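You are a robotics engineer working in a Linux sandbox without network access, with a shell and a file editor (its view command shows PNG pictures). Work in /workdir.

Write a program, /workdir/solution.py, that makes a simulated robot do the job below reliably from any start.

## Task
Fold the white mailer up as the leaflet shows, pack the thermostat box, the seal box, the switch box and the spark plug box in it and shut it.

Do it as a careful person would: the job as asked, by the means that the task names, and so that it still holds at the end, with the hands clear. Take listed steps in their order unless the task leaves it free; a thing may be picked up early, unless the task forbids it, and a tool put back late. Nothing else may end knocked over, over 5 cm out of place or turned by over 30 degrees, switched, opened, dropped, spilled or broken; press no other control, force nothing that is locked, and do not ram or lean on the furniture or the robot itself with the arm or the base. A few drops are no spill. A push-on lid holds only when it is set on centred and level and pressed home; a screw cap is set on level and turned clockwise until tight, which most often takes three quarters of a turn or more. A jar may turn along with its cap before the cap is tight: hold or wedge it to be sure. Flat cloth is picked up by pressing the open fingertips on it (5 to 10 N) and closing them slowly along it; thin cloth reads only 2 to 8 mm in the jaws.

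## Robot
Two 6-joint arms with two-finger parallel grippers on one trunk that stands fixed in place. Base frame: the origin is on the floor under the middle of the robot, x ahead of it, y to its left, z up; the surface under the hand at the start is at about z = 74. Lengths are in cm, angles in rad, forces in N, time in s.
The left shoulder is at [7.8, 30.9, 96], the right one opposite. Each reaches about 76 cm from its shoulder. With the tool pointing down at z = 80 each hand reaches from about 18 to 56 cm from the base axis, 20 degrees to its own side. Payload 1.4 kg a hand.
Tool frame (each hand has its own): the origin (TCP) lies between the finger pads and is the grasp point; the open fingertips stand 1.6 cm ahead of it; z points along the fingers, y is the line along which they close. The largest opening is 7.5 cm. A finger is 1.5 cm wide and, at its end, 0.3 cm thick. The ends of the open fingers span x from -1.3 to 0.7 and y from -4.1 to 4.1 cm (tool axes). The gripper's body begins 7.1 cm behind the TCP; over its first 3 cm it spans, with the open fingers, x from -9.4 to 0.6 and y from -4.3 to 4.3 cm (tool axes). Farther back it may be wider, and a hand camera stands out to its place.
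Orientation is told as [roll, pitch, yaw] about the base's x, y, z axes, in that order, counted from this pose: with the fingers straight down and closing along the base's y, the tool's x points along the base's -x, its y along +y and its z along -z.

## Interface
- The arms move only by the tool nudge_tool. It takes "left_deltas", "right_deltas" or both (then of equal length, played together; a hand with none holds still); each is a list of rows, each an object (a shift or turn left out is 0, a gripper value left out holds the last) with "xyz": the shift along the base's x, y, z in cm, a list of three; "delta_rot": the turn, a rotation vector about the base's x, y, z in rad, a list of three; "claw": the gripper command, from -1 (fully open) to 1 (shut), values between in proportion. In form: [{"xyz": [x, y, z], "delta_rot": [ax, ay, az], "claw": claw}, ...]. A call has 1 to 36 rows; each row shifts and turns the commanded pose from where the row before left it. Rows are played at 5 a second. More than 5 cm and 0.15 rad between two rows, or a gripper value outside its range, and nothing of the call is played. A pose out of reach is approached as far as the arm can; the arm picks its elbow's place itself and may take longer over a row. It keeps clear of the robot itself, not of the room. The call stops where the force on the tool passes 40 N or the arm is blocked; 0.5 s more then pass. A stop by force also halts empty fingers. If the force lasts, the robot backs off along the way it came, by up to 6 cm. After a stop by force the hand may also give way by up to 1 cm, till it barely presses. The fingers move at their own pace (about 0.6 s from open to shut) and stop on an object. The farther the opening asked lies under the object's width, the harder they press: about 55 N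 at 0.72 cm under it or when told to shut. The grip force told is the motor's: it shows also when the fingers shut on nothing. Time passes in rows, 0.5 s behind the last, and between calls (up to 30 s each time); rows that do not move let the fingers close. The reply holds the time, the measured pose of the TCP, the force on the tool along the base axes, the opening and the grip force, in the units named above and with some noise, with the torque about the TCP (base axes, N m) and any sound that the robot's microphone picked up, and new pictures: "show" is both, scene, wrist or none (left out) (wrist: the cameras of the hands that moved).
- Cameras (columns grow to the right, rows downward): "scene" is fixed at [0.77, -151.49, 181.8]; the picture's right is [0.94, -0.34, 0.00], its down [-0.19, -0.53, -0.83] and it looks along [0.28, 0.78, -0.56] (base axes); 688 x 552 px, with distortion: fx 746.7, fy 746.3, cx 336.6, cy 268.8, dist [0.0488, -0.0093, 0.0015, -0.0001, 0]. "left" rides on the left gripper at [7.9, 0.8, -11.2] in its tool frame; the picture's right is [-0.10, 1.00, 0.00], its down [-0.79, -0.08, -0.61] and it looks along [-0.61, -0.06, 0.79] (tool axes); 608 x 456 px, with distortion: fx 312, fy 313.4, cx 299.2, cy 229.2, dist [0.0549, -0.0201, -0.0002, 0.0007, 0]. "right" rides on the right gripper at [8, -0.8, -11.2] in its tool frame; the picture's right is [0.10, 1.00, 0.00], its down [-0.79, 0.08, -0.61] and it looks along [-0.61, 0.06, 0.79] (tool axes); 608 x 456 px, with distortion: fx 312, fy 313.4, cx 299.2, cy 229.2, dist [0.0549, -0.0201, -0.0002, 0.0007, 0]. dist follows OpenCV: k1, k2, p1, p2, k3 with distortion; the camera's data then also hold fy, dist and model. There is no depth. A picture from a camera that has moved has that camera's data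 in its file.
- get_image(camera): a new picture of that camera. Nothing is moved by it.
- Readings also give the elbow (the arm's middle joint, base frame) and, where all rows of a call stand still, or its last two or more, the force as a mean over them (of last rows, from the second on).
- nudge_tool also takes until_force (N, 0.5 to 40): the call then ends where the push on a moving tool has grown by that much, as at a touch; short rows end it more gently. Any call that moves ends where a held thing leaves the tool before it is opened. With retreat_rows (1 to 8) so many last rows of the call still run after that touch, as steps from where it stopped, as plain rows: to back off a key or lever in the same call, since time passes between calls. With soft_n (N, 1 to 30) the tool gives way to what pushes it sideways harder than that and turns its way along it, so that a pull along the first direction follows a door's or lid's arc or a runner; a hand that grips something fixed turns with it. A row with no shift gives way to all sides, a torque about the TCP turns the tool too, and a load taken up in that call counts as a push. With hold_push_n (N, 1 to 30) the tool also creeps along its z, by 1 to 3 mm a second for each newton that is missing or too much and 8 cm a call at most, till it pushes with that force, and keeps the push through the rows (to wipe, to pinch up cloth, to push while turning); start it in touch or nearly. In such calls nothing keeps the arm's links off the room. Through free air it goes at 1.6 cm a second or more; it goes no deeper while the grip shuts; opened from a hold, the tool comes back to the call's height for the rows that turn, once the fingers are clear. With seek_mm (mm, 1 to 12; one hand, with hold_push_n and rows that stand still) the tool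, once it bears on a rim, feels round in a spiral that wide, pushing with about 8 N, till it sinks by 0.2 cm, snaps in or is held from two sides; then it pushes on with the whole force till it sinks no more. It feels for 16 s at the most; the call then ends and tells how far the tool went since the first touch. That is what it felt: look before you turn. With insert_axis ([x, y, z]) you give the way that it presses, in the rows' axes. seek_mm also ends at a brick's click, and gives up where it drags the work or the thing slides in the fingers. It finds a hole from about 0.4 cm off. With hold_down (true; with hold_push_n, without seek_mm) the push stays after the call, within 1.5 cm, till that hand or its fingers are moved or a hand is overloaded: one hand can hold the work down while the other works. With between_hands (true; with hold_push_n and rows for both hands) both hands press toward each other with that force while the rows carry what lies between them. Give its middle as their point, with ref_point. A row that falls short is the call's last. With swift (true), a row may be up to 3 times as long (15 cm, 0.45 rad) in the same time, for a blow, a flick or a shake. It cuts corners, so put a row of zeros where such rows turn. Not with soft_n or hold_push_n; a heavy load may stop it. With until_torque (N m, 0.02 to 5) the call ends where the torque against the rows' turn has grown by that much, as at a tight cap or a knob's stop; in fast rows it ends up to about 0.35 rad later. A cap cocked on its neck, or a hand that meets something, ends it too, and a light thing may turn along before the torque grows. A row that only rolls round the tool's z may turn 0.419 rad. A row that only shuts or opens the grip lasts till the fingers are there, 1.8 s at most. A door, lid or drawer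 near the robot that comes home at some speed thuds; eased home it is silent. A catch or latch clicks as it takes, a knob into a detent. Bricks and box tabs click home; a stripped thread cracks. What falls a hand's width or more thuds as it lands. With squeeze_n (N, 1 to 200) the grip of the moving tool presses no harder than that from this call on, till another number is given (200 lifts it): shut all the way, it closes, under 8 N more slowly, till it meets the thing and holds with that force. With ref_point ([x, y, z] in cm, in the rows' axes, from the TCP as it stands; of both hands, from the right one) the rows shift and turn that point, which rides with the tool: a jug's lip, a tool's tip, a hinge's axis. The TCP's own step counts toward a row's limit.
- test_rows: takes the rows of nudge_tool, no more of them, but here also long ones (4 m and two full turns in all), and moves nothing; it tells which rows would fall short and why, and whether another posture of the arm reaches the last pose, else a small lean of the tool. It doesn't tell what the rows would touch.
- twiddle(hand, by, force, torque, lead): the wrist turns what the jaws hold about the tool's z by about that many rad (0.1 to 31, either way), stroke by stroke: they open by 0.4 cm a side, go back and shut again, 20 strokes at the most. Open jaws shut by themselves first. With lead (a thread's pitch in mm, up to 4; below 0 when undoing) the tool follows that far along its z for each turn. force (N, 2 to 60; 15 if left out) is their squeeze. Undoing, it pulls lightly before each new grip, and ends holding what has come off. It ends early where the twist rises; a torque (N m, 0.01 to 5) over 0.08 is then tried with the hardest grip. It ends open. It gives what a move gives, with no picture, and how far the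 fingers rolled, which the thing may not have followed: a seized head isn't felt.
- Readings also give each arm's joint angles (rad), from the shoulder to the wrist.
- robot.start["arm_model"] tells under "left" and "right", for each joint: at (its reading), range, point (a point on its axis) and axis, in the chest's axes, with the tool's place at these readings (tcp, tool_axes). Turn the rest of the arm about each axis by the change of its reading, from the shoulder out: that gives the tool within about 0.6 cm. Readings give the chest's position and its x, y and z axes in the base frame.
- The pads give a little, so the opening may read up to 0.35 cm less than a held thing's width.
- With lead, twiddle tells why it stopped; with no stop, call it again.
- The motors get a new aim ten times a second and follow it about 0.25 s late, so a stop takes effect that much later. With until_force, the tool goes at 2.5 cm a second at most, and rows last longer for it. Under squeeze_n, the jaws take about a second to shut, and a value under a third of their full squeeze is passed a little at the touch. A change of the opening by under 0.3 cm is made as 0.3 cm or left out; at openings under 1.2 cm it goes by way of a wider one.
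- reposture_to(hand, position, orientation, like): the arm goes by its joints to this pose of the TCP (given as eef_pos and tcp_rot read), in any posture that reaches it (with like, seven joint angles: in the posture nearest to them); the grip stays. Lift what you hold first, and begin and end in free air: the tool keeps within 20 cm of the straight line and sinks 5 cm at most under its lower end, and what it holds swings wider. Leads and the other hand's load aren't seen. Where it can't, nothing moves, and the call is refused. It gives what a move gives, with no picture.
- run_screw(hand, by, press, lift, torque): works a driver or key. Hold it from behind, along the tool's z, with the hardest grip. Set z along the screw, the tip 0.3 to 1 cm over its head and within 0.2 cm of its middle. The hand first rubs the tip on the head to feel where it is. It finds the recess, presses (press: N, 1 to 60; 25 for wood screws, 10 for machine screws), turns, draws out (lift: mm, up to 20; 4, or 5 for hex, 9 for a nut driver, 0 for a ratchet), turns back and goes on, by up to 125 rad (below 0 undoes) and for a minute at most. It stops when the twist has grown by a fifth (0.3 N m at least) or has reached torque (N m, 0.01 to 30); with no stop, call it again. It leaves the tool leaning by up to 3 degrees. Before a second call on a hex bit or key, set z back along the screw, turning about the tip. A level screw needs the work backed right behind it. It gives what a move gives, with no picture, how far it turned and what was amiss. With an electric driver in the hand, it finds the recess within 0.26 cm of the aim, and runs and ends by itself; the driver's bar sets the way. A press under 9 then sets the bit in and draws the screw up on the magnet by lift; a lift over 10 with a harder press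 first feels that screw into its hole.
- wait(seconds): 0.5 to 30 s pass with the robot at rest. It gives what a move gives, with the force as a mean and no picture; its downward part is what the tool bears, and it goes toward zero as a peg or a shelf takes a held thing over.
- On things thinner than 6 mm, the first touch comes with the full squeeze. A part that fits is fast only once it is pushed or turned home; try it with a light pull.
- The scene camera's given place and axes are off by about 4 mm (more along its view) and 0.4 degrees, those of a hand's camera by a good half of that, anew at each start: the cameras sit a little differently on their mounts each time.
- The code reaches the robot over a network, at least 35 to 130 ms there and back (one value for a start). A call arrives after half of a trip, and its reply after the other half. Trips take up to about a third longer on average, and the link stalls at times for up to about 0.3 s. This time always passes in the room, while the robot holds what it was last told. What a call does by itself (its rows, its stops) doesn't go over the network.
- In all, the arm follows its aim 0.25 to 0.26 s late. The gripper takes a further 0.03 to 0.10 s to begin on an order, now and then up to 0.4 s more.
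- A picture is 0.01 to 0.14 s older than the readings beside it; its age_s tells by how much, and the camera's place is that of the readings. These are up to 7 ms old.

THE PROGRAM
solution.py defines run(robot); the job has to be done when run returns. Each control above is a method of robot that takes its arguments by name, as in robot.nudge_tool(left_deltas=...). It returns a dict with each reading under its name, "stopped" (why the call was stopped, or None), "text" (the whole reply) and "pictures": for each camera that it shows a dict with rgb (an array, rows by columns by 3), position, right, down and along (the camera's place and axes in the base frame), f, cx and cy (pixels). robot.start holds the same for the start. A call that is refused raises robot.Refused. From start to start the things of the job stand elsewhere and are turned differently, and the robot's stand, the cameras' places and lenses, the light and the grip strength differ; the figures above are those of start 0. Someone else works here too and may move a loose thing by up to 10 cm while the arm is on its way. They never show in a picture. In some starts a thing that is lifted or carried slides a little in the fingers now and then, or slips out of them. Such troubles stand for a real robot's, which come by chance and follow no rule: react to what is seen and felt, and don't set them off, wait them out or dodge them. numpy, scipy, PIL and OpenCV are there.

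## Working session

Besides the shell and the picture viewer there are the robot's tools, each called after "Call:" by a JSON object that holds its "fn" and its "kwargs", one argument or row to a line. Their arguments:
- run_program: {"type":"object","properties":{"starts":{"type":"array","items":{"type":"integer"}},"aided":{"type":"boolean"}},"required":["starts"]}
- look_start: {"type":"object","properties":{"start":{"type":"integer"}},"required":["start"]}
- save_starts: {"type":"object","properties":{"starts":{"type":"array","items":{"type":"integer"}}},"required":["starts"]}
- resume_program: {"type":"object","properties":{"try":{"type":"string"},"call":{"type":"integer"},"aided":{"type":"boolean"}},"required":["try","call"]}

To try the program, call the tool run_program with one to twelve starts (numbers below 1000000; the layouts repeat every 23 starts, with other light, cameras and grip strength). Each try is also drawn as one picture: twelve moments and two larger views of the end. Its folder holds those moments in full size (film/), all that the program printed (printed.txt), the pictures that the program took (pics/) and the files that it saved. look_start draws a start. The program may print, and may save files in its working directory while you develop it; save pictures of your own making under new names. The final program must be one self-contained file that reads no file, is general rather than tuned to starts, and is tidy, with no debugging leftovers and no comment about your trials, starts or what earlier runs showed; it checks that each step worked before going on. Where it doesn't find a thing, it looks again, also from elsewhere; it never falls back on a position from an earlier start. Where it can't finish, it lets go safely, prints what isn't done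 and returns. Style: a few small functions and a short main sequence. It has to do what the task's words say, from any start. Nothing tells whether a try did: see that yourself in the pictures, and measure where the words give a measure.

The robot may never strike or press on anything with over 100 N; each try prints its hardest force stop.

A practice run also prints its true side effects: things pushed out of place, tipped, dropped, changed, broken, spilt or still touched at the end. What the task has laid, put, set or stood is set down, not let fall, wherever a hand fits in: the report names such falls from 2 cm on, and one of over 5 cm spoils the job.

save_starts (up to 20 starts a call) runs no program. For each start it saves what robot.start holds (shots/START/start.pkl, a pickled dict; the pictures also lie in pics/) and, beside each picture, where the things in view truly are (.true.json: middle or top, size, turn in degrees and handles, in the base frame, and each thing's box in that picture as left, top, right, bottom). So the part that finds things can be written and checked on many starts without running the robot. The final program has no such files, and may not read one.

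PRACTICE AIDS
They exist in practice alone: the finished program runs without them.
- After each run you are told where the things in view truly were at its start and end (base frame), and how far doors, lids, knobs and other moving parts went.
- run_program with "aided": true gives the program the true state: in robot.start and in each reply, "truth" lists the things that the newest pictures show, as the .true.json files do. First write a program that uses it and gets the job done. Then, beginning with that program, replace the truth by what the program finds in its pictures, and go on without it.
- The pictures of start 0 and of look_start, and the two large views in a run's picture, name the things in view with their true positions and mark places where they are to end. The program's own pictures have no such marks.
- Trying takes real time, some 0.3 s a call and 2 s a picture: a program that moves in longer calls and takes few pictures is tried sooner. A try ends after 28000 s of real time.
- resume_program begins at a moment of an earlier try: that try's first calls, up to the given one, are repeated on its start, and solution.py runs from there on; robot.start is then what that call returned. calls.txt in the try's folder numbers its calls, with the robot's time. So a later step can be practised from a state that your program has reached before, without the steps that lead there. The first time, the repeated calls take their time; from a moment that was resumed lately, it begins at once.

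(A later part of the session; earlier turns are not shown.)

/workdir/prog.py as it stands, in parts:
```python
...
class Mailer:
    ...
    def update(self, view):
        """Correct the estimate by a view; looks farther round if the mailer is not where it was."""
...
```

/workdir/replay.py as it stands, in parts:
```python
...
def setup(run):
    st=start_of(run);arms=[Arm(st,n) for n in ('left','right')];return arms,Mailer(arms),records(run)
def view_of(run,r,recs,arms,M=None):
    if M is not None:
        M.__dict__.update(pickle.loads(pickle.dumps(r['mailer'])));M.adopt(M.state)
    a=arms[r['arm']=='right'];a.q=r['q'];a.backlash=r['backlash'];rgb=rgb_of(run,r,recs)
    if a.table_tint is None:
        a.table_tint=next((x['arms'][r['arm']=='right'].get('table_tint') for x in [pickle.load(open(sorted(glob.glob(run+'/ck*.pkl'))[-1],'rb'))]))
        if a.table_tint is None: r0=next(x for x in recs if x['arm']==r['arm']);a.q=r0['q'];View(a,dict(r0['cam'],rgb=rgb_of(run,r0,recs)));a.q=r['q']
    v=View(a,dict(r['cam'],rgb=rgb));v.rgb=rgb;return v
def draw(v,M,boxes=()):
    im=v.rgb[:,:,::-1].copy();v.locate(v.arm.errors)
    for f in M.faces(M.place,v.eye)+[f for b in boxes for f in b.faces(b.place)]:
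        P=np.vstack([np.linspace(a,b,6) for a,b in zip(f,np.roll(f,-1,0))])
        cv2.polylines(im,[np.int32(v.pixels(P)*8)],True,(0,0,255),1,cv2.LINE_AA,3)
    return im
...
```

```bash
cd /workdir && for s in 1027 50; do echo "== $s"; awk '/^## 4/{p=1} /raise_side/{if(p)exit} p' runs/076_start$s/log.txt | sed -E 's/fold_side:[0-9]+>//; s/ cpu [0-9.]+//; s/fold_ears:[0-9]+>//' | cut -c1-170 | tail -n +8 | head -48; done
```

```text
== 1027
214 t369 take_front:1202 R(-4.6 2.3 3.0)e(0.4 0.0 -0.1)F(-3 1 18)o0.26 | M(41.5 -0.7 -92 z0.2 t0) 
215   see l check_place:846 0.89 ok err(-0.43 0.94 1.6) sd 0.19 
216 t374 fold_in:1274>approach:855>travel:336 L(19.0 -8.7 2.6)e(0.0 -0.2 -0.3)F(-1 1 3)o0.00 |  
217   see l fold_in:1274>approach:856>check_place:846 0.83 ok err(-0.56 0.89 1.7) sd 0.19 
218 t376 fold_in:1275 L(12.0 -7.4 2.8)e(-0.1 -0.3 -0.1)F(1 -0 2)o0.00 |  
219 t377 fold_in:1276>sweep:1090 L(11.6 -5.1 3.0)e(-0.0 0.5 0.1)F(-1 -4 2)o0.00 | Lfe=7 
220 t378 fold_in:1276>sweep:1090 L(11.2 -4.5 2.7)e(-0.1 -0.8 -0.2)F(2 -4 1)o0.00 | Lfe=24 
221 t379 fold_in:1276>sweep:1090 L(10.8 -3.6 2.7)e(0.0 -0.6 -0.2)F(2 -5 1)o0.00 | Lfe=44 
222 t380 fold_in:1276>sweep:1090 L(10.0 -2.3 3.0)e(0.0 0.1 0.1)F(3 -4 1)o0.00 | Lfe=71 
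223 t381 fold_in:1276>sweep:1090 L(8.5 -2.2 3.0)e(-0.0 -0.2 0.1)F(2 -4 1)o0.00 | Lfe=99 
224 t383 fold_in:1276>sweep:1090 L(6.7 -2.6 3.1)e(-0.3 -0.2 0.2)F(1 2 -1)o0.00 | Lfe=135 
225 t384 fold_in:1276>sweep:1090 L(5.9 -3.6 2.9)e(-0.0 -0.3 0.0)F(-0 4 -2)o0.00 | Lfe=158 
226 t387 fold_in:1276>sweep:1100>wait:457 |  
227 t390 fold_in:1277 L(17.9 -0.3 2.9)e(0.4 0.4 -0.0)F(-1 -4 1)o0.00 | Lfe=90 
228 t391 fold_in:1274>approach:855>travel:336 L(17.0 12.5 2.1)e(0.1 0.0 0.4)F(0 -5 2)o0.00 |  
229   see l fold_in:1274>approach:856>check_place:846 0.68 ok err(-0.45 0.91 1.7) sd 0.20 
230 t393 fold_in:1275 L(12.0 8.7 2.4)e(0.9 0.1 -0.1)F(3 4 -0)o0.00 |  
231 t394 fold_in:1276>sweep:1090 L(12.1 7.8 2.7)e(1.0 0.7 0.0)F(2 5 -1)o0.00 | B=89 Lbe=-18 
232 t396 fold_in:1276>sweep:1090 L(11.8 5.5 2.6)e(0.2 -0.2 -0.2)F(1 4 -0)o0.00 | B=98 Lbe=4 
233 t397 fold_in:1276>sweep:1090 L(11.8 4.4 2.9)e(0.5 0.4 -0.2)F(3 5 0)o0.00 | Lbe=15 
234 t398 fold_in:1276>sweep:1090 L(11.7 3.8 2.9)e(1.0 0.6 -0.3)F(6 5 -1)o0.00 | M(41.5 -0.7 -92 z0.3 t2) Lbe=23 Lw=10 
235 t400 fold_in:1276>sweep:1090 L(11.5 3.5 2.9)e(1.3 0.5 -0.3)F(7 5 0)o0.00 | Lbe=29 Lw=16 
236 t401 fold_in:1276>sweep:1090 L(11.2 3.4 3.0)e(1.2 0.7 -0.2)F(8 5 -0)o0.00 | Lbe=34 Lw=21 
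237 t402 fold_in:1276>sweep:1090 L(10.8 3.0 2.9)e(1.0 0.3 -0.3)F(8 5 0)o0.00 | B=94 Lbe=42 Lw=27 
238 t403 fold_in:1276>sweep:1090 L(9.4 2.4 3.1)e(0.1 -0.1 -0.2)F(7 4 -1)o0.00 | M(41.6 -1.0 -93 z0.3 t2) Lbe=70 Lw=47 
239 t404 fold_in:1276>sweep:1090 L(8.5 2.8 3.3)e(0.7 0.4 0.0)F(9 -2 1)o0.00 | M(41.9 -1.4 -95 z0.4 t3) Lbe=77 Lw=54 
240 t406 fold_in:1276>sweep:1090 L(7.9 3.3 3.3)e(0.9 0.6 0.0)F(9 -2 2)o0.00 | M(42.1 -1.7 -97 z0.5 t3) B=90 Lw=57 
241 t407 fold_in:1276>sweep:1090 L(7.6 4.3 3.4)e(1.2 1.1 0.2)F(9 -4 -0)o0.00 | M(42.4 -2.0 -99 z0.5 t4) B=86 
242 t408 fold_in:1276>sweep:1090 L(7.6 5.1 3.3)e(1.6 1.5 0.2)F(8 -6 -0)o0.00 | B=83 
243 t412 fold_in:1276>sweep:1100>wait:457 |  
244 t414 fold_in:1277 L(15.2 0.8 3.6)e(-2.3 -0.2 0.2)F(-11 5 -5)o0.00 | M(39.9 2.6 -81 z0.5 t4) B=91 Lbe=43 Lw=8 
245 t418 travel:336 L(24.3 0.1 6.9)e(0.3 0.1 -0.1)F(-2 -4 1)o3.96 | M(40.7 1.7 -87 z0.2 t0) 
246   see l fold_ears:1295 0.13/0.81 ok err(-0.59 1.14 2.2) sd 0.20 +front ear 86/90 +back ear 86/43 +wing 1/8
247 t421 fold_ears:1298 L(12.0 0.4 3.4)e(-0.0 0.4 -0.1)F(-1 -0 -2)o3.96 | M(40.9 1.4 -88 z0.2 t0) B=81 Lw=28 
248 t425 stand_back:1256>brace:1245>travel:336 L(16.1 7.0 6.0)e(0.1 0.2 -0.0)F(-1 -6 0)o0.00 |  
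249 t427 stand_back:1256>brace:1246 L(5.9 5.9 3.0)e(-0.1 0.8 0.0)F(0 6 -2)o0.00 | B=94 
250 t429 stand_back:1257>unbrace:1250 L(14.9 7.1 6.7)e(-0.1 0.3 -0.3)F(0 -1 -1)o0.00 |  
251 t431 stand_back:1258>travel:336 L(26.2 -1.0 6.9)e(0.4 -0.0 -0.3)F(1 3 -2)o0.00 |  
252   see l stand_back:1261>check_place:846 0.84 ok err(-0.65 1.39 1.5) sd 0.17 +front ear 86/90 +back ear 87/42 +wing 1/28
== 50
240 t403 take_front:1202 R(-3.5 0.7 3.0)e(0.2 -0.1 -0.1)F(-0 -0 17)o0.27 | M(41.9 0.2 -91 z0.2 t0) F=89 
241   see l check_place:846 0.89 ok err(-0.92 0.43 0.1) sd 0.19 
242 t407 fold_in:1274>approach:855>travel:336 L(19.0 -8.8 2.7)e(0.1 -0.3 -0.2)F(-1 1 1)o0.00 |  
243   see l fold_in:1274>approach:856>check_place:846 0.85 ok err(-1.11 0.46 -0.1) sd 0.20 
244 t409 fold_in:1275 L(12.1 -7.5 2.8)e(0.1 -0.4 -0.1)F(0 1 1)o0.00 |  
245 t410 fold_in:1276>sweep:1090 L(11.7 -5.1 3.3)e(0.1 0.6 0.4)F(-1 -4 2)o0.00 | Lfe=9 
246 t411 fold_in:1276>sweep:1090 L(11.3 -4.4 2.8)e(0.0 -0.7 -0.1)F(0 -4 2)o0.00 | Lfe=26 
247 t413 fold_in:1276>sweep:1090 L(10.7 -3.3 2.8)e(-0.0 -0.3 -0.1)F(2 -4 2)o0.00 | Lfe=48 
248 t414 fold_in:1276>sweep:1090 L(9.4 -2.0 3.1)e(-0.2 0.2 0.2)F(2 -2 1)o0.00 | Lfe=80 
249 t415 fold_in:1276>sweep:1090 L(7.8 -2.0 3.0)e(-0.1 0.1 0.1)F(1 1 1)o0.00 | Lfe=109 
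250 t416 fold_in:1276>sweep:1090 L(6.6 -2.8 2.9)e(0.2 0.0 -0.0)F(0 3 -2)o0.00 | Lfe=137 
251 t417 fold_in:1276>sweep:1090 L(6.0 -3.3 2.9)e(0.1 0.0 -0.0)F(1 4 -2)o0.00 | Lfe=152 
252 t421 fold_in:1276>sweep:1100>wait:457 |  
253 t423 fold_in:1277 L(17.4 -0.1 3.0)e(-0.1 0.5 0.0)F(-1 -2 1)o0.00 | Lfe=87 
254 t425 fold_in:1274>approach:855>travel:336 L(16.0 13.1 3.1)e(-0.3 0.3 0.2)F(0 -5 1)o0.00 |  
255   see l fold_in:1274>approach:856>check_place:846 0.54/0.55 ok err(-1.03 0.43 0.0) sd 0.20 
256 t427 fold_in:1275 L(12.1 9.2 2.7)e(1.3 0.6 -0.1)F(5 4 -1)o0.00 | M(42.2 0.0 -93 z0.2 t0) Lw=7 
257 t428 fold_in:1276>sweep:1090 L(12.2 8.1 3.0)e(1.2 1.0 0.2)F(1 4 -0)o0.00 | B=96 Lbe=-28 Lw=-0 
258 t429 fold_in:1276>sweep:1090 L(12.7 6.5 2.9)e(1.1 0.8 0.0)F(2 5 -1)o0.00 | B=102 Lbe=-12 
259 t430 fold_in:1276>sweep:1090 L(12.6 4.6 2.6)e(1.1 -0.1 -0.4)F(5 3 -1)o0.00 | Lbe=13 
260 t432 fold_in:1276>sweep:1090 L(12.7 4.3 2.7)e(1.6 0.9 -0.3)F(7 4 -1)o0.00 | B=98 Lbe=16 
261 t433 fold_in:1276>sweep:1090 L(12.6 4.1 2.7)e(1.7 0.9 -0.2)F(8 6 -2)o0.00 |  
262 t434 fold_in:1276>sweep:1090 L(11.6 2.9 2.5)e(0.9 -0.2 -0.5)F(5 2 -0)o0.00 | B=94 Lbe=41 
263 t435 fold_in:1276>sweep:1090 L(7.5 0.4 3.1)e(-2.3 -2.0 0.1)F(-1 4 -3)o0.00 | Lfe=100 Lbe=36 
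264 t437 fold_in:1276>sweep:1090 L(5.9 3.3 3.6)e(-0.6 0.5 0.6)F(3 -2 2)o0.00 | Lfe=87 
265 t440 fold_in:1276>sweep:1100>wait:457 |  
266 t443 fold_in:1277 L(17.7 1.0 3.1)e(0.3 0.3 0.1)F(-0 3 -2)o0.00 | Lfe=83 
267 t446 travel:336 L(24.0 0.1 7.0)e(0.0 0.1 -0.0)F(-3 -3 1)o4.00 |  
268   see l fold_ears:1295 0.80 ok err(-1.26 0.79 1.3) sd 0.18 +back ear 87/36
269 t450 fold_ears:1298 L(12.0 0.3 3.5)e(-0.0 0.3 -0.0)F(-1 -1 -2)o4.00 | Lfe=87 Lbe=29 
270 t454 stand_back:1256>brace:1245>travel:336 L(16.1 7.0 6.3)e(0.1 0.2 0.3)F(-1 -6 0)o0.00 |  
271 t456 stand_back:1256>brace:1246 L(5.8 5.8 3.0)e(-0.2 0.7 -0.0)F(1 6 -1)o0.00 |  
272 t458 stand_back:1257>unbrace:1250 L(15.2 7.1 7.4)e(0.2 0.3 0.4)F(-1 -8 1)o0.00 |  
273 t460 stand_back:1258>travel:336 L(26.0 -1.0 6.7)e(0.2 0.0 -0.4)F(2 4 -1)o0.00 |  
274   see l stand_back:1261>check_place:846 0.83 ok err(-1.21 0.66 0.7) sd 0.17 lid -0/-5 +back ear 88/29
```

```bash
cd /workdir && cat src/3_see.py
```

```text
# ---------------------------------------------------------------- seeing

def turning(axis, point):
    """How a unit turn moves [x, y, z, 1]."""
    K = np.cross(np.eye(3), axis)
    return np.c_[K, -K @ point]


def sliding(axis):
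    return np.c_[np.zeros((3, 3)), axis]


def grown(mask):
    return cv2.dilate(np.uint8(mask), np.ones((7, 7))) > 0


def rim(faces, eye, spacing):
    """Points on the silhouette of convex faces, the outward normals there and each one's face."""
    points, normals, owners, cones = [], [], [], []
    for k, face in enumerate(faces):
        ends = np.roll(face, -1, 0)
        inward = np.cross(face - eye, ends - eye)
        inward *= np.sign(inward[0] @ (face.mean(0) - eye)) / np.linalg.norm(inward, axis=1)[:, None]
        counts = np.rint(np.linalg.norm(ends - face, axis=1) / spacing).astype(int)
        shares = np.concatenate([(np.arange(n) + 0.5) / max(n, 1) for n in counts])[:, None]
        points.append(np.repeat(face, counts, 0) + shares * np.repeat(ends - face, counts, 0))
        normals.append(-np.repeat(inward, counts, 0))
        owners.append(np.full(len(shares), k))
        cones.append(inward)
    points, normals, owners = map(np.concatenate, (points, normals, owners))

    def covered(P):
        return np.any([((P - eye) @ cone.T > 0).all(1) for cone in cones], 0)

    keep = covered(points - 0.25 * normals) & ~covered(points + 0.25 * normals)
    return points[keep], normals[keep], owners[keep]


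class View:
    """A hand camera's picture as two tints, counted from the table's, with the hands blanked out."""

    def __init__(self, arm, picture):
        self.arm, self.q, self.terms = arm, arm.q, arm.error_terms(arm.q)
        self.f = picture['f']
        self.lens = V(picture['f'], picture['fy']), V(picture['cx'], picture['cy']), picture['dist']
        rgb = cv2.GaussianBlur(np.asarray(picture['rgb'], np.float32), (0, 0), 0.8)
        r, g, b = rgb.transpose(2, 0, 1)
        blue, green, light = (b - r) / (b + r + 10), (2 * g - r - b) / (2 * g + r + b + 20), rgb.max(2)
        height, width = self.shape = light.shape
        gripper = np.percentile(light[-height // 15:, width // 3:-width // 3], 95)
        usual = np.median(light[:height // 2])
        dark = (light < min(1.3 * gripper, 0.6 * usual)) & (blue < 0.15) & (abs(green) < 0.09)
        self.locate(arm.errors)
        if arm.table_tint is None:
            table = self.table(35, 65, 50) & ~grown(dark)
            table &= blue < np.percentile(blue[table], 15) + 0.03
            arm.table_tint = np.median(blue[table]), np.median(green[table])
        blue, self.green = blue - arm.table_tint[0], green - arm.table_tint[1]
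        shadow = (cv2.blur(blue, (5, 5)) < 0.05) & (light > 0.27 * usual)
        hidden = grown(cv2.morphologyEx(np.uint8(dark & ~shadow), cv2.MORPH_OPEN, np.ones((5, 5))))
        stuff = np.clip((np.hypot(blue - 0.01, 1.3 * self.green) - 0.03) / 0.09, 0, 1)
        self.stuff = np.where(hidden, np.nan, cv2.morphologyEx(stuff, cv2.MORPH_CLOSE, np.ones((3, 3))))
        self.blue = np.where(hidden, np.nan, blue)
        printed = grown((self.blue > 0.33) | (abs(self.green) > 0.08))
        self.card = np.where(printed, np.nan, np.clip((self.blue - 0.01) / 0.11, -0.1, 1.2))

    def locate(self, errors, wobble=np.zeros(6)):
        """Place the camera; returns how each error would move what it sees."""
        T, points, axes = self.arm.chain(self.q + (errors[:3] * self.terms).sum(0))
        shift = (errors[3] + wobble) * V(0.1, 0.1, 0.1, 0.001, 0.001, 0.001)
        self.pose = T @ self.arm.mount @ frame(shift[:3], rotation(shift[3:]))
        self.eye = self.pose[:3, 3]
        joints = np.array([turning(axis, point) for axis, point in zip(axes, points)])
        mount = [0.1 * sliding(axis) for axis in self.pose[:3, :3].T]
        mount += [0.001 * turning(axis, self.eye) for axis in self.pose[:3, :3].T]
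        return -np.concatenate([*(self.terms[:, :, None, None] * joints), mount])

    def pixels(self, points):
        focal, centre, (k1, k2, p1, p2, _) = self.lens
        P = tf(inv(self.pose), points)
        x, y = np.moveaxis(np.clip(P[..., :2] / np.maximum(P[..., 2:], 1e-3), -1.5, 1.5), -1, 0)
        rr = x * x + y * y
        gain = 1 + k1 * rr + k2 * rr * rr
        u = centre[0] + focal[0] * (x * gain + 2 * p1 * x * y + p2 * (rr + 2 * x * x))
        v = centre[1] + focal[1] * (y * gain + 2 * p2 * x * y + p1 * (rr + 2 * y * y))
        return np.stack([u, v], -1).astype(np.float32)

    def sample(self, image, points):
        """The image's values at an array of rows of points; nan where they are not seen."""
        return cv2.remap(image, self.pixels(points), None, cv2.INTER_LINEAR,
                         borderMode=cv2.BORDER_CONSTANT, borderValue=np.nan)

    def cover(self, faces):
        mask = np.zeros(self.shape, np.uint8)
        for face in faces:
            cv2.fillConvexPoly(mask, np.rint(self.pixels(face)).astype(np.int32), 1)
        return mask > 0

    def table(self, near, far, side):
        return self.cover([V([x, y, TABLE], [x + 10, y, TABLE], [x + 10, y + 20, TABLE], [x, y + 20, TABLE])
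                           for x in range(near, far, 10) for y in range(-side, side, 20)])

    def agreement(self, faces):
        """How much more card than table these faces cover, in square cm at 40 cm."""
        card = self.card[self.cover(faces) & self.table(20, 80, 70)]
        return np.nansum(np.clip(2 * card - 1, -1, 1)) * (40 / self.f) ** 2

    def ground(self, pixel, height):
        """The point at a height over the table that a pixel shows."""
        focal, centre, distortion = self.lens
        x, y = cv2.undistortPoints(((pixel - centre) / focal)[None], np.eye(3), V(*distortion)).ravel()
        ray = self.pose[:3, :3] @ V(x, y, 1)
        return self.eye + ray * (TABLE + height - self.eye[2]) / min(ray[2], -1e-3)

    def outline(self, faces, spacing):
        """The part of a silhouette that stands against the table or the floor."""
        points, normals, owners = rim(faces, self.eye, spacing)
        rays = points - self.eye
        behind = self.eye + rays * (TABLE - self.eye[2]) / np.minimum(rays[:, 2:], -1e-3)
        keep = (behind[:, 0] < 80) & (np.abs(behind[:, 1]) < 70)
        return points[keep], normals[keep], owners[keep]

    def search(self, image, shape, place, reach, step, turns, spacing):
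        """The score and the place (x, y, yaw) at which a shape's outline best parts the image."""
        line = np.arange(-round(reach / step), round(reach / step) + 1) * step
        shifts = np.array([(x, y, 0) for x in line for y in line])
        best = 0.0, place
        for turn in turns:
            points, normals, _ = self.outline(shape(place + V(0, 0, turn), self.eye), spacing)
            if len(points):
                points, across = points + shifts[:, None], max(0.8 * step, 0.2) * normals
                contrast = self.sample(image, points - across) - self.sample(image, points + across)
                scores = np.nansum(contrast, 1) / (0.5 * np.isfinite(contrast).sum(1) + 0.5 * len(normals))
                scores *= 1 - 0.05 * np.linalg.norm(shifts, axis=1) / reach - 0.02 * abs(turn) / max(turns)
                k = scores.argmax()
                if scores[k] > best[0]:
                    best = scores[k], place + shifts[k] + V(0, 0, turn)
        return best

    def edges(self, points, across, reach):
        """How many steps along across the card ends, whether it does, and whether that is in view."""
        steps = np.arange(-int(reach.max()) - 3, int(reach.max()) + 4)
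        card = self.sample(self.card, points[:, None] + steps[:, None] * across[:, None])
        drop, steps = card[:, :-4] - card[:, 4:], steps[2:-2]
        seen = np.isfinite(drop[:, len(steps) // 2])
        drop, far = np.nan_to_num(drop), np.abs(steps) / reach[:, None]
        k = np.clip((drop * (1 - 0.4 * far ** 2) * (far <= 1)).argmax(1), 1, len(steps) - 2)
        before, peak, after = (drop[np.arange(len(k)), k + i] for i in (-1, 0, 1))
        fine = np.clip(0.5 * (after - before) / np.maximum(2 * peak - before - after, 1e-3), -1, 1)
        return steps[k] + fine, seen & (peak > 0.2) & (np.minimum(before, after) > 0), seen


class Mailer:
    """The mailer's place and crease angles, estimated together with the errors of both arms.

    The frame is mirrored as needed, so that the side being worked on is the +x side.
    """

    ERRORS = np.r_[np.zeros(6), 0, 0.7, 0.9, 4, 1.5, 0, np.full(6, -1.3), np.zeros(6)]
    SPREAD = np.r_[15, 15, 15, 20, 20, 40, 0.01, 0.6, 0.7, 3, 2, 2, np.full(6, 1.2), 2, 2, 2, 4, 4, 4]
    WOBBLE = V(0.5, 0.5, 0.5, 1.5, 1.5, 1.5)
    PLACE, ANGLES = slice(48, 51), slice(51, -6)

    def __init__(self, arms):
        self.arms, self.mirror, self.locked_sides = arms, WORLD, 0
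        self.angle, self.doubt = dict.fromkeys(FLAPS, 0.0), dict.fromkeys(FLAPS, 0.2)
        self.cov = np.diag(np.r_[self.SPREAD, self.SPREAD, 100, 100, 100] ** 2)
        self.adopt(np.r_[self.ERRORS, self.ERRORS, 45, 0, 0])

    def adopt(self, state):
        self.state = state[:51]
        for arm, errors in zip(self.arms, state[:48].reshape(2, 4, 6)):
            arm.errors = errors

    @property
    def place(self):
        return self.state[self.PLACE]

    @property
    def pose(self):
        return planar(*self.place) @ self.mirror

    def crease(self, name):
        return self.pose @ crease(name, folded(self.angle))

    def face(self, direction):
        """Let the frame's +x point this way."""
        if self.pose[:3, 0] @ direction < 0:
            self.mirror, swap = self.mirror @ MIRROR, str.maketrans('+-', '-+')
            self.angle, self.doubt = ({name: table[name.translate(swap)] for name in FLAPS}
                                      for table in (self.angle, self.doubt))

    def expect(self, angles, doubt=5):
        self.angle.update(angles)
        self.doubt.update(dict.fromkeys(angles, doubt))

    def touched(self, shift=0.5, place=None):
        """Allow for a push by so many cm, or towards a new place."""
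        self.cov[self.PLACE, self.PLACE] += np.diag(V(shift, shift, 5 * shift) ** 2)
        if place is not None:
            self.state[self.PLACE] = place

    def faces(self, place, eye, angles=None):
        """Of each panel, the side that is turned to the eye."""
        pose, faces = planar(*place) @ self.mirror, []
        for name, T in folded(angles or self.angle).items():
            z = THICK * (tf(inv(pose @ T), eye)[2] > THICK / 2)
            faces.append(tf(pose @ T, [(x, y, z) for x, y in PANELS[name][3]]))
        return faces

    def motions(self, view, state):
        """Place the camera; returns how each unknown would move the panels in its view."""
        index = self.arms.index(view.arm)
        camera = view.locate(state[:48].reshape(2, 4, 6)[index], state[-6:])
        pose = planar(*state[self.PLACE]) @ self.mirror
        places = folded(dict(zip(FLAPS, state[self.ANGLES])))
        creases = [pose @ crease(name, places) for name in FLAPS]
        return np.concatenate([
            camera * (index == 0), camera * (index == 1),
            [sliding(V(1, 0, 0)), sliding(V(0, 1, 0)), turning(V(0, 0, D), pose[:3, 3])],
            [turning(np.cross(C[:3, 0], C[:3, 2]) * D, C[:3, 3]) for C in creases], camera[-6:]])

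    def fit(self, view, place, cov):
        """Fit the outline, from this place on: the share of it that is found, the state and its covariance."""
        doubts = V(*(self.doubt[name] for name in FLAPS))
        prior = np.r_[self.state, [self.angle[name] for name in FLAPS], np.zeros(6)]
        known = np.linalg.inv(block_diag(cov, np.diag(np.r_[doubts, self.WOBBLE] ** 2)))
        moves = np.array([[panel in carried_by(name) for name in FLAPS] for panel in PANELS])
        state = prior.copy()
        state[self.PLACE] = place
        for radius in (14, 12, 10, 8, 6, 5, 4, 3, 3, 3):
            motions = self.motions(view, state)
            faces = self.faces(state[self.PLACE], view.eye, dict(zip(FLAPS, state[self.ANGLES])))
            points, normals, owners = view.outline(faces, 0.4)
            if len(points) < 40:
                return 0, None, None
            unit = np.maximum(np.linalg.norm(points - view.eye, axis=1) / view.f, 0.07)[:, None]
            J = np.einsum('ni,kij,nj->nk', normals / unit, motions, np.c_[points, np.ones(len(points))])
            J[:, self.ANGLES] *= moves[owners]
            loose = np.linalg.norm(J[:, self.ANGLES] * doubts, axis=1)
            reach = np.minimum(radius + loose * (radius - 3) / 6, 40)
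            offsets, found, seen = view.edges(points, normals * unit, reach)
            weighted = J.T * (found / (1 + (3 * offsets / reach) ** 2) / 2 ** 2)
            information = known + weighted @ J
            state = state + np.linalg.solve(information, weighted @ offsets - known @ (state - prior))
        share = (found & (np.abs(offsets) < 2)).sum() / (seen.sum() + 20)
        return share, state, np.linalg.inv(information)

    def update(self, view):
        """Correct the estimate by a view; looks farther round if the mailer is not where it was."""
        share, state, cov = self.fit(view, self.place, self.cov)
        if share < 0.6:
            view.locate(view.arm.errors)
            lost = self.cov[48, 48] > 20 ** 2
            reach, turns = (26, range(-180, 181, 10)) if lost else (12, range(-30, 31, 6))
            place = view.search(view.card, self.faces, self.place, reach, 2, turns, 1.2)[1]
            place = view.search(view.card, self.faces, place, 2, 0.7, range(-8, 9, 2), 1.0)[1]
            here, there = (view.agreement(self.faces(p, view.eye)) for p in (self.place, place))
            far = self.fit(view, place, self.cov + np.diag(np.r_[np.zeros(48), 1e3, 1e3, 1e5]))
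            if far[0] > max(share + 0.12, 0.5) and there > here:
                share, state, cov = far
        if share < 0.4:
            return False
        self.adopt(state)
        self.cov = cov[:51, :51]
        self.angle = dict(zip(FLAPS, state[self.ANGLES]))
        return True

    def missing(self, view):
        """Whether the view shows bare table where the mailer should be."""
        view.locate(view.arm.errors)
        card = view.card[view.cover(self.faces(self.place, view.eye)) & view.table(20, 80, 70)]
        return np.sum(card < 0.12) > 0.14 * len(card)

    def judge(self, views, flap):
        """Give up the expected angle of a flap if another one explains both the areas and the edges better."""
        def area(option):
            return sum(view.agreement(self.faces(self.place, view.eye, expected | option)) for view in views)

        def edges(option):
            self.angle = expected | option
            return sum(self.fit(view, self.place, self.cov)[0] for view in views)

        expected, options = self.angle, [{flap: angle} for angle in range(-70, 121, 10)]
        if flap == '+outer':
            options += [option | {'+top': 5, '+inner': 5} for option in options]
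        least = area({}) + 6
        best = max([{}, *(option for option in options if area(option) > least)], key=edges)
        self.angle = expected
        self.expect(best, 8)
        return bool(best)

    def see(self, views, flaps=()):
        found = any([self.update(view) for view in views])
        if any([self.judge(views, flap) for flap in flaps]):
            found = any([self.update(view) for view in views])
        return found


class Box:
    """One of the things to pack: length, width and height, its tint, and its place (x, y, yaw)."""

    def __init__(self, name, size, tinted, spot, lean=38):
        self.name, self.size, self.tinted, self.spot, self.lean = name, V(*size), tinted, spot, lean
        self.radius, self.place = np.hypot(*size[:2]) / 2, V(0, 0, 0)
        self.period = 90 if size[0] - size[1] < 0.5 else 180  # the turn after which it looks the same

    def faces(self, place, eye=None):
        corners = [(x, y, z) for x in (-0.5, 0.5) for y in (-0.5, 0.5) for z in (0, 1)]
        corners = tf(planar(*place), corners * self.size)
        sides = (0, 1, 3, 2), (4, 5, 7, 6), (0, 1, 5, 4), (2, 3, 7, 6), (1, 3, 7, 5)
        return [corners[list(side)] for side in sides]

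    def patches(self, view, height):
        """Middles of the patches of this box's tint, at a height over the table."""
        mask = cv2.morphologyEx(self.tinted(view.blue, view.green).astype(np.uint8), cv2.MORPH_CLOSE, np.ones((9, 9)))
        _, _, stats, middles = cv2.connectedComponentsWithStats(mask)
        return [view.ground(middle, height) for middle, area in zip(middles[1:], stats[1:, 4]) if area > 60]

    def near(self, view):
        """Whether its tint shows at its place, as it does even if the box leans on something."""
        return any(np.linalg.norm(p[:2] - self.place[:2]) < self.radius for p in self.patches(view, self.size[2]))

    def find(self, views, least=0.56):
        """Take the place on the table where the box's outline fits best, if it fits anywhere."""
        best = least, None
        for view in views:
            view.locate(view.arm.errors)
            for x, y, _ in self.patches(view, 0.7 * self.size[2]):
                if 15 < x < 76 and abs(y) < 62:
                    _, place = view.search(view.stuff, self.faces, V(x, y, 0), 2.5, 0.5, range(-90, 91, 10), 0.6)
                    found = view.search(view.stuff, self.faces, place, 0.6, 0.12, range(-8, 9, 2), 0.3)
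                    best = max(best, found, key=lambda pair: pair[0])
        if best[1] is None:
            return False
        self.place = best[1] + V(0, 0, self.period * round((self.place[2] - best[1][2]) / self.period))
        return True
```

```bash
cd /workdir && cat jd.py; cat pv.py; cat sv.py; ls runs/076_start60 | head -30; ls runs/076_start60/pics | head -5; grep -h 'see . fold_side:[0-9]*>fold_ears:[0-9]* ' runs/076_start*/log.txt | cut -c1-150 | head -40; for d in runs/*; do [ -d $d/pics ] && [ -f $d/views.pkl ] && echo -n "$d "; done
```

```text
import sys,collections
from replay import *
NM={'front':'F','back':'B','lid':'Lid','tuck':'T','front ear':'fe','back ear':'be','outer':'o','wing':'w'}
def true(M,T,n): return T.get('RL'[int((n[0]=='+')!=(M.mirror[0,0]>0))]+NM[n[1:]]) if n[0] in '+-' else T.get(NM[n])
FL={'fold_back':['back'],'fold_front':['front'],'fold_side':['+outer'],'fold_wing':['+wing'],'fold_tuck':['tuck'],'shut':['lid','tuck']}
W=[];B=[]
for run in sorted(sum([glob.glob('runs/%s*'%r) for r in sys.argv[1:]],[])):
    arms,M,recs=setup(run);first=True
    for i,r in enumerate(recs):
        w=[x.split(':')[0] for x in r['where'].split('>')]
        if w[:2]==['fold_side','roll'] and first:
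            first=False;v=view_of(run,r,recs,arms,M);M.expect({'lid':0},1.5);M.expect({'back':88},8);M.update(v);B.append('%.0f/%.0f'%(M.angle['back'],r['T']['B']))
        if w[1:2]==['look'] and w[0] in FL and r['arm']=='left':
            vs=[view_of(run,r,recs,arms,M),view_of(run,recs[i+1],recs,arms)];T=recs[i+1]['T'];ok=any([M.update(v) for v in vs]);a=dict(M.angle)
            ch=[M.judge(vs,f) for f in FL[w[0]]]
            if any(ch): ok=any([M.update(v) for v in vs])
            if w[0]=='fold_wing': W.append((round(true(M,T,'+wing')),round(M.angle['+wing'])))
            if any(ch) or any(abs(M.angle[f]-true(M,T,f))>15 for f in FL[w[0]]): print(run[5:],r['n'],w[0],ok,[(f,round(a[f]),round(M.angle[f]),round(true(M,T,f))) for f in FL[w[0]]])
print('B est/true',B);print('wing true,est',sorted(W))
import sys,glob,cv2,os,numpy as np
run='runs/'+sys.argv[1]
ns=[int(l.split()[0]) for l in open(run+'/calls.txt') if 'get_image' in l]
files=sorted(f for f in glob.glob(run+'/pics/*.png') if not f.endswith('scene.png') and not os.path.basename(f).startswith('000'))[-len(ns):]
ims=[]
for n in map(int,sys.argv[2].split(',')):
    im=cv2.imread(files[ns.index(n)])[:340];cv2.putText(im,'%d %s'%(n,files[ns.index(n)][-9:-4]),(5,330),0,.7,(0,255,255),2);ims.append(im)
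k=2
ims+=[ims[0]*0]*(-len(ims)%k);cv2.imwrite('/tmp/a.png',np.vstack([np.hstack(ims[i:i+k]) for i in range(0,len(ims),k)]))
import sys,glob,re
from replay import *
for run in sorted(glob.glob('runs/06[4-9]_*')):
    try: arms,M,recs=setup(run)
    except Exception as e: continue
    rs=[x for x in recs if re.match(r'shut:\d+>approach',x['where'])]
    for r in rs[:1]:
        v=view_of(run,r,recs,arms,M);ok=M.update(v);T=r['T']
        def tipy(b,l,t): return tf(folded({'back':b,'lid':l,'tuck':t})['tuck'],(0,26.1,0))[1], tf(folded({'back':b,'lid':l,'tuck':t})['tuck'],(0,20.91,0))[1]
        print(run[5:],ok,'est B %.0f L %.0f T %.0f | true B %.0f L %.0f T %.0f'%(M.angle['back'],M.angle['lid'],M.angle['tuck'],T['B'],T['Lid'],T['T']),'edge/crease est %.1f %.1f'%tipy(M.angle['back'],M.angle['lid'],M.angle['tuck']),'true %.1f %.1f'%tipy(T['B'],T['Lid'],T['T']),'dx %.1f'%(M.place[0]-T['M'][0]))
calls.txt
ck00.pkl
ck01.pkl
ck02.pkl
ck03.pkl
ck04.pkl
ck05.pkl
ck06.pkl
film
film.png
log.txt
pics
printed.txt
solution.py
views.pkl
000_left.json
000_left.png
000_right.json
000_right.png
000_scene.json
317   see l fold_side:1378>fold_ears:1295 0.78 ok err(-0.25 0.63 -0.3) sd 0.18 cpu 0.1 tuck 19/13 +back ear 85/80
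382   see r fold_side:1378>fold_ears:1295 0.76 ok err(-0.29 0.10 0.4) sd 0.16 cpu 0.1 +front ear 88/80 +back ear 87/158
268   see r fold_side:1378>fold_ears:1295 0.80 ok err(-1.62 -0.94 -1.1) sd 0.17 cpu 0.1 -back ear -29/-22 -wing -4/0
333   see l fold_side:1378>fold_ears:1295 0.85 ok err(-1.58 -0.50 -1.7) sd 0.17 cpu 0.1 +front ear 89/81 +back ear 88/150
246   see l fold_side:1378>fold_ears:1295 0.13/0.81 ok err(-0.59 1.14 2.2) sd 0.20 cpu 0.2 +front ear 86/90 +back ear 86/43 +wing 1/8
307   see l fold_side:1378>fold_ears:1295 0.47/0.85 ok err(-0.59 1.33 1.3) sd 0.27 cpu 0.2 +back ear 86/61 +wing 29/82
268   see l fold_side:1378>fold_ears:1295 0.80 ok err(-1.26 0.79 1.3) sd 0.18 cpu 0.1 +back ear 87/36
295   see r fold_side:1378>fold_ears:1295 0.78 ok err(-1.03 -0.21 -0.3) sd 0.18 cpu 0.1 tuck 19/14 +back ear 85/79 -wing -4/0
395   see l fold_side:1378>fold_ears:1295 0.84 ok err(-1.07 0.20 -0.5) sd 0.16 cpu 0.1 +front ear 89/75 +back ear 88/158
188   see l fold_side:1378>fold_ears:1295 0.68 ok err(-0.10 0.64 0.5) sd 0.18 cpu 0.1 +front ear 85/69 +back ear 86/78
253   see r fold_side:1378>fold_ears:1295 0.75 ok err(0.13 0.00 -0.2) sd 0.17 cpu 0.1 +front ear 87/93 +back ear 87/153
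253   see r fold_side:1378>fold_ears:1295 0.76 ok err(0.16 -0.03 -0.2) sd 0.16 cpu 0.1 +front ear 9/93 +back ear 88/153
266   see r fold_side:1378>fold_ears:1295 0.71 ok err(0.14 -0.03 -0.4) sd 0.16 cpu 0.1 +front ear 87/153
266   see r fold_side:1378>fold_ears:1295 0.72 ok err(0.15 -0.04 -0.4) sd 0.16 cpu 0.1 +front ear 8/153
280   see r fold_side:1378>fold_ears:1295 0.76 ok err(0.09 -0.06 -0.6) sd 0.16 cpu 0.1 +front ear 87/154 +back ear 93/88
280   see r fold_side:1378>fold_ears:1295 0.76 ok err(0.10 -0.07 -0.6) sd 0.16 cpu 0.1 +front ear 8/154 +back ear 94/88
293   see r fold_side:1378>fold_ears:1295 0.70 ok err(0.16 -0.11 -0.7) sd 0.16 cpu 0.1 +front ear 87/153 +back ear 96/88
293   see r fold_side:1378>fold_ears:1295 0.71 ok err(0.18 -0.12 -0.7) sd 0.15 cpu 0.1 +front ear 9/153 +back ear 97/88
335   see r fold_side:1378>fold_ears:1295 0.72 ok err(0.13 -0.05 -0.1) sd 0.16 cpu 0.1 +front ear 87/94 +back ear 87/154
335   see r fold_side:1378>fold_ears:1295 0.72 ok err(0.15 -0.08 -0.2) sd 0.15 cpu 0.1 +front ear 9/94 +back ear 88/154
352   see r fold_side:1378>fold_ears:1295 0.74 ok err(0.18 -0.07 0.4) sd 0.16 cpu 0.1 +front ear 87/152
352   see r fold_side:1378>fold_ears:1295 0.76 ok err(0.20 -0.08 0.4) sd 0.15 cpu 0.1 +front ear 9/152
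366   see r fold_side:1378>fold_ears:1295 0.70 ok err(0.15 -0.08 0.1) sd 0.16 cpu 0.1 +front ear 87/151
366   see r fold_side:1378>fold_ears:1295 0.73 ok err(0.16 -0.08 0.1) sd 0.15 cpu 0.1 +front ear 9/151
379   see r fold_side:1378>fold_ears:1295 0.73 ok err(0.16 -0.09 0.1) sd 0.16 cpu 0.0 +front ear 87/153
379   see r fold_side:1378>fold_ears:1295 0.76 ok err(0.17 -0.09 0.1) sd 0.15 cpu 0.1 +front ear 8/153 +back ear 96/91
418   see r fold_side:1378>fold_ears:1295 0.75 ok err(0.09 -0.07 0.1) sd 0.16 cpu 0.1 +front ear 87/94 +back ear 88/156
418   see r fold_side:1378>fold_ears:1295 0.72 ok err(0.10 -0.08 0.0) sd 0.15 cpu 0.1 +front ear 9/94 +back ear 88/156
433   see r fold_side:1378>fold_ears:1295 0.73 ok err(0.14 -0.19 -0.4) sd 0.15 cpu 0.1 +front ear 87/150
433   see r fold_side:1378>fold_ears:1295 0.77 ok err(0.15 -0.19 -0.4) sd 0.14 cpu 0.1 +front ear 9/150
448   see r fold_side:1378>fold_ears:1295 0.71 ok err(0.15 -0.21 -0.6) sd 0.15 cpu 0.1 +front ear 87/151
448   see r fold_side:1378>fold_ears:1295 0.70 ok err(0.17 -0.21 -0.6) sd 0.14 cpu 0.1 +front ear 9/151
462   see r fold_side:1378>fold_ears:1295 0.75 ok err(0.13 -0.23 -0.7) sd 0.15 cpu 0.1 +front ear 87/150
462   see r fold_side:1378>fold_ears:1295 0.72 ok err(0.14 -0.24 -0.6) sd 0.14 cpu 0.1 +front ear 8/150 +back ear 97/93
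503   see r fold_side:1378>fold_ears:1295 0.74 ok err(0.16 -0.02 0.5) sd 0.15 cpu 0.1 +front ear 87/94 +back ear 88/158
503   see r fold_side:1378>fold_ears:1295 0.73 ok err(0.17 -0.04 0.4) sd 0.14 cpu 0.1 +front ear 9/94 +back ear 89/158
517   see r fold_side:1378>fold_ears:1295 0.71 ok err(0.19 -0.10 -0.0) sd 0.15 cpu 0.1 +front ear 87/149
517   see r fold_side:1378>fold_ears:1295 0.72 ok err(0.19 -0.11 -0.0) sd 0.14 cpu 0.1 +front ear 9/149
532   see r fold_side:1378>fold_ears:1295 0.72 ok err(0.20 -0.10 -0.2) sd 0.15 cpu 0.1 +front ear 87/151
532   see r fold_side:1378>fold_ears:1295 0.75 ok err(0.21 -0.10 -0.2) sd 0.14 cpu 0.1 +front ear 8/151
runs/072_start1025 runs/072_start1027 runs/076_start1021 runs/076_start1025 runs/076_start1027 runs/076_start50 runs/076_start54 runs/076_start60 
```

```bash
cd /workdir && cat replay.py && cat > ea.py <<'E'
import sys,glob,re
from replay import *
ims=[]
for a in sys.argv[1:]:
    run,n=a.split(':');run='runs/'+run
    arms,M,recs=setup(run)
    r=[x for x in recs if x['n']==int(n)][0]
    v=view_of(run,r,recs,arms,M)
    im=cv2.imread(r['file']) if 'file' in r else None
    print(r.keys());break
E
python3 ea.py 076_start60:253
```

```text
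import sys,pickle,glob,cv2,json,os
import numpy as np
from prog import *
np.set_printoptions(precision=2,suppress=True,linewidth=200)
def records(run):
    out=[]
    with open(run+'/views.pkl','rb') as f:
        while True:
            try: out.append(pickle.load(f))
            except EOFError: return out
def start_of(run): return pickle.load(open(sorted(glob.glob(run+'/ck*.pkl'))[0],'rb'))['start']
def rgb_of(run,r,recs):
    files=sorted(f for f in glob.glob(run+'/pics/*.png') if not f.endswith('scene.png') and not os.path.basename(f).startswith('000'))
    files=files[-len(recs):]
    return cv2.imread(files[[x['n'] for x in recs].index(r['n'])])[:,:,::-1].copy()
def setup(run):
    st=start_of(run);arms=[Arm(st,n) for n in ('left','right')];return arms,Mailer(arms),records(run)
def view_of(run,r,recs,arms,M=None):
    if M is not None:
        M.__dict__.update(pickle.loads(pickle.dumps(r['mailer'])));M.adopt(M.state)
    a=arms[r['arm']=='right'];a.q=r['q'];a.backlash=r['backlash'];rgb=rgb_of(run,r,recs)
    if a.table_tint is None:
        a.table_tint=next((x['arms'][r['arm']=='right'].get('table_tint') for x in [pickle.load(open(sorted(glob.glob(run+'/ck*.pkl'))[-1],'rb'))]))
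        if a.table_tint is None: r0=next(x for x in recs if x['arm']==r['arm']);a.q=r0['q'];View(a,dict(r0['cam'],rgb=rgb_of(run,r0,recs)));a.q=r['q']
    v=View(a,dict(r['cam'],rgb=rgb));v.rgb=rgb;return v
def draw(v,M,boxes=()):
    im=v.rgb[:,:,::-1].copy();v.locate(v.arm.errors)
    for f in M.faces(M.place,v.eye)+[f for b in boxes for f in b.faces(b.place)]:
        P=np.vstack([np.linspace(a,b,6) for a,b in zip(f,np.roll(f,-1,0))])
        cv2.polylines(im,[np.int32(v.pixels(P)*8)],True,(0,0,255),1,cv2.LINE_AA,3)
    return im
if __name__=='__main__':
    run=glob.glob('runs/'+sys.argv[1]+'*')[0];arms,M,recs=setup(run);ims=[]
    for n in map(int,sys.argv[2].split(',')):
        r=next(x for x in recs if x['n']==n);v=view_of(run,r,recs,arms,M);ok=M.update(v);im=draw(v,M)
        cv2.putText(im,'%d %s'%(n,ok),(5,20),0,.7,(0,255,255),2);ims.append(im)
        if 'CARD' in os.environ: ims.append(cv2.cvtColor(np.uint8(np.nan_to_num(np.clip(getattr(v,os.environ['CARD']),0,1)*255,nan=90)),cv2.COLOR_GRAY2BGR))
    k=2 if len(ims)<=4 else 3
    ims+=[ims[0]*0]*(-len(ims)%k);cv2.imwrite('/tmp/a.png',np.vstack([np.hstack(ims[i:i+k]) for i in range(0,len(ims),k)]))
dict_keys(['n', 'arm', 'q', 'backlash', 'where', 'T', 'fresh', 'cam', 'mailer'])
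```

```bash
cd /workdir && cat > ea.py <<'E'
import sys,glob,re,os
from replay import *
ims=[]
for a in sys.argv[1:]:
    run,n=a.split(':');run='runs/'+run
    arms,M,recs=setup(run)
    r=[x for x in recs if x['n']==int(n)][0]
    v=view_of(run,r,recs,arms,M);M.update(v)
    im=draw(v,M) if 'DRAW' in os.environ else v.rgb[:,:,::-1].copy()
    im=im[:340].copy();cv2.putText(im,a,(5,330),0,.7,(0,255,255),2);ims.append(im)
    if 'CARD' in os.environ: ims.append(cv2.cvtColor(np.uint8(np.nan_to_num(np.clip(getattr(v,os.environ['CARD']),0,1)*255,nan=90)),cv2.COLOR_GRAY2BGR)[:340])
k=2
ims+=[ims[0]*0]*(-len(ims)%k);cv2.imwrite('/tmp/a.png',np.vstack([np.hstack(ims[i:i+k]) for i in range(0,len(ims),k)]))
E
DRAW=1 CARD=card python3 ea.py 076_start60:253 076_start50:268 076_start1027:246
```

```text
(no output)
```

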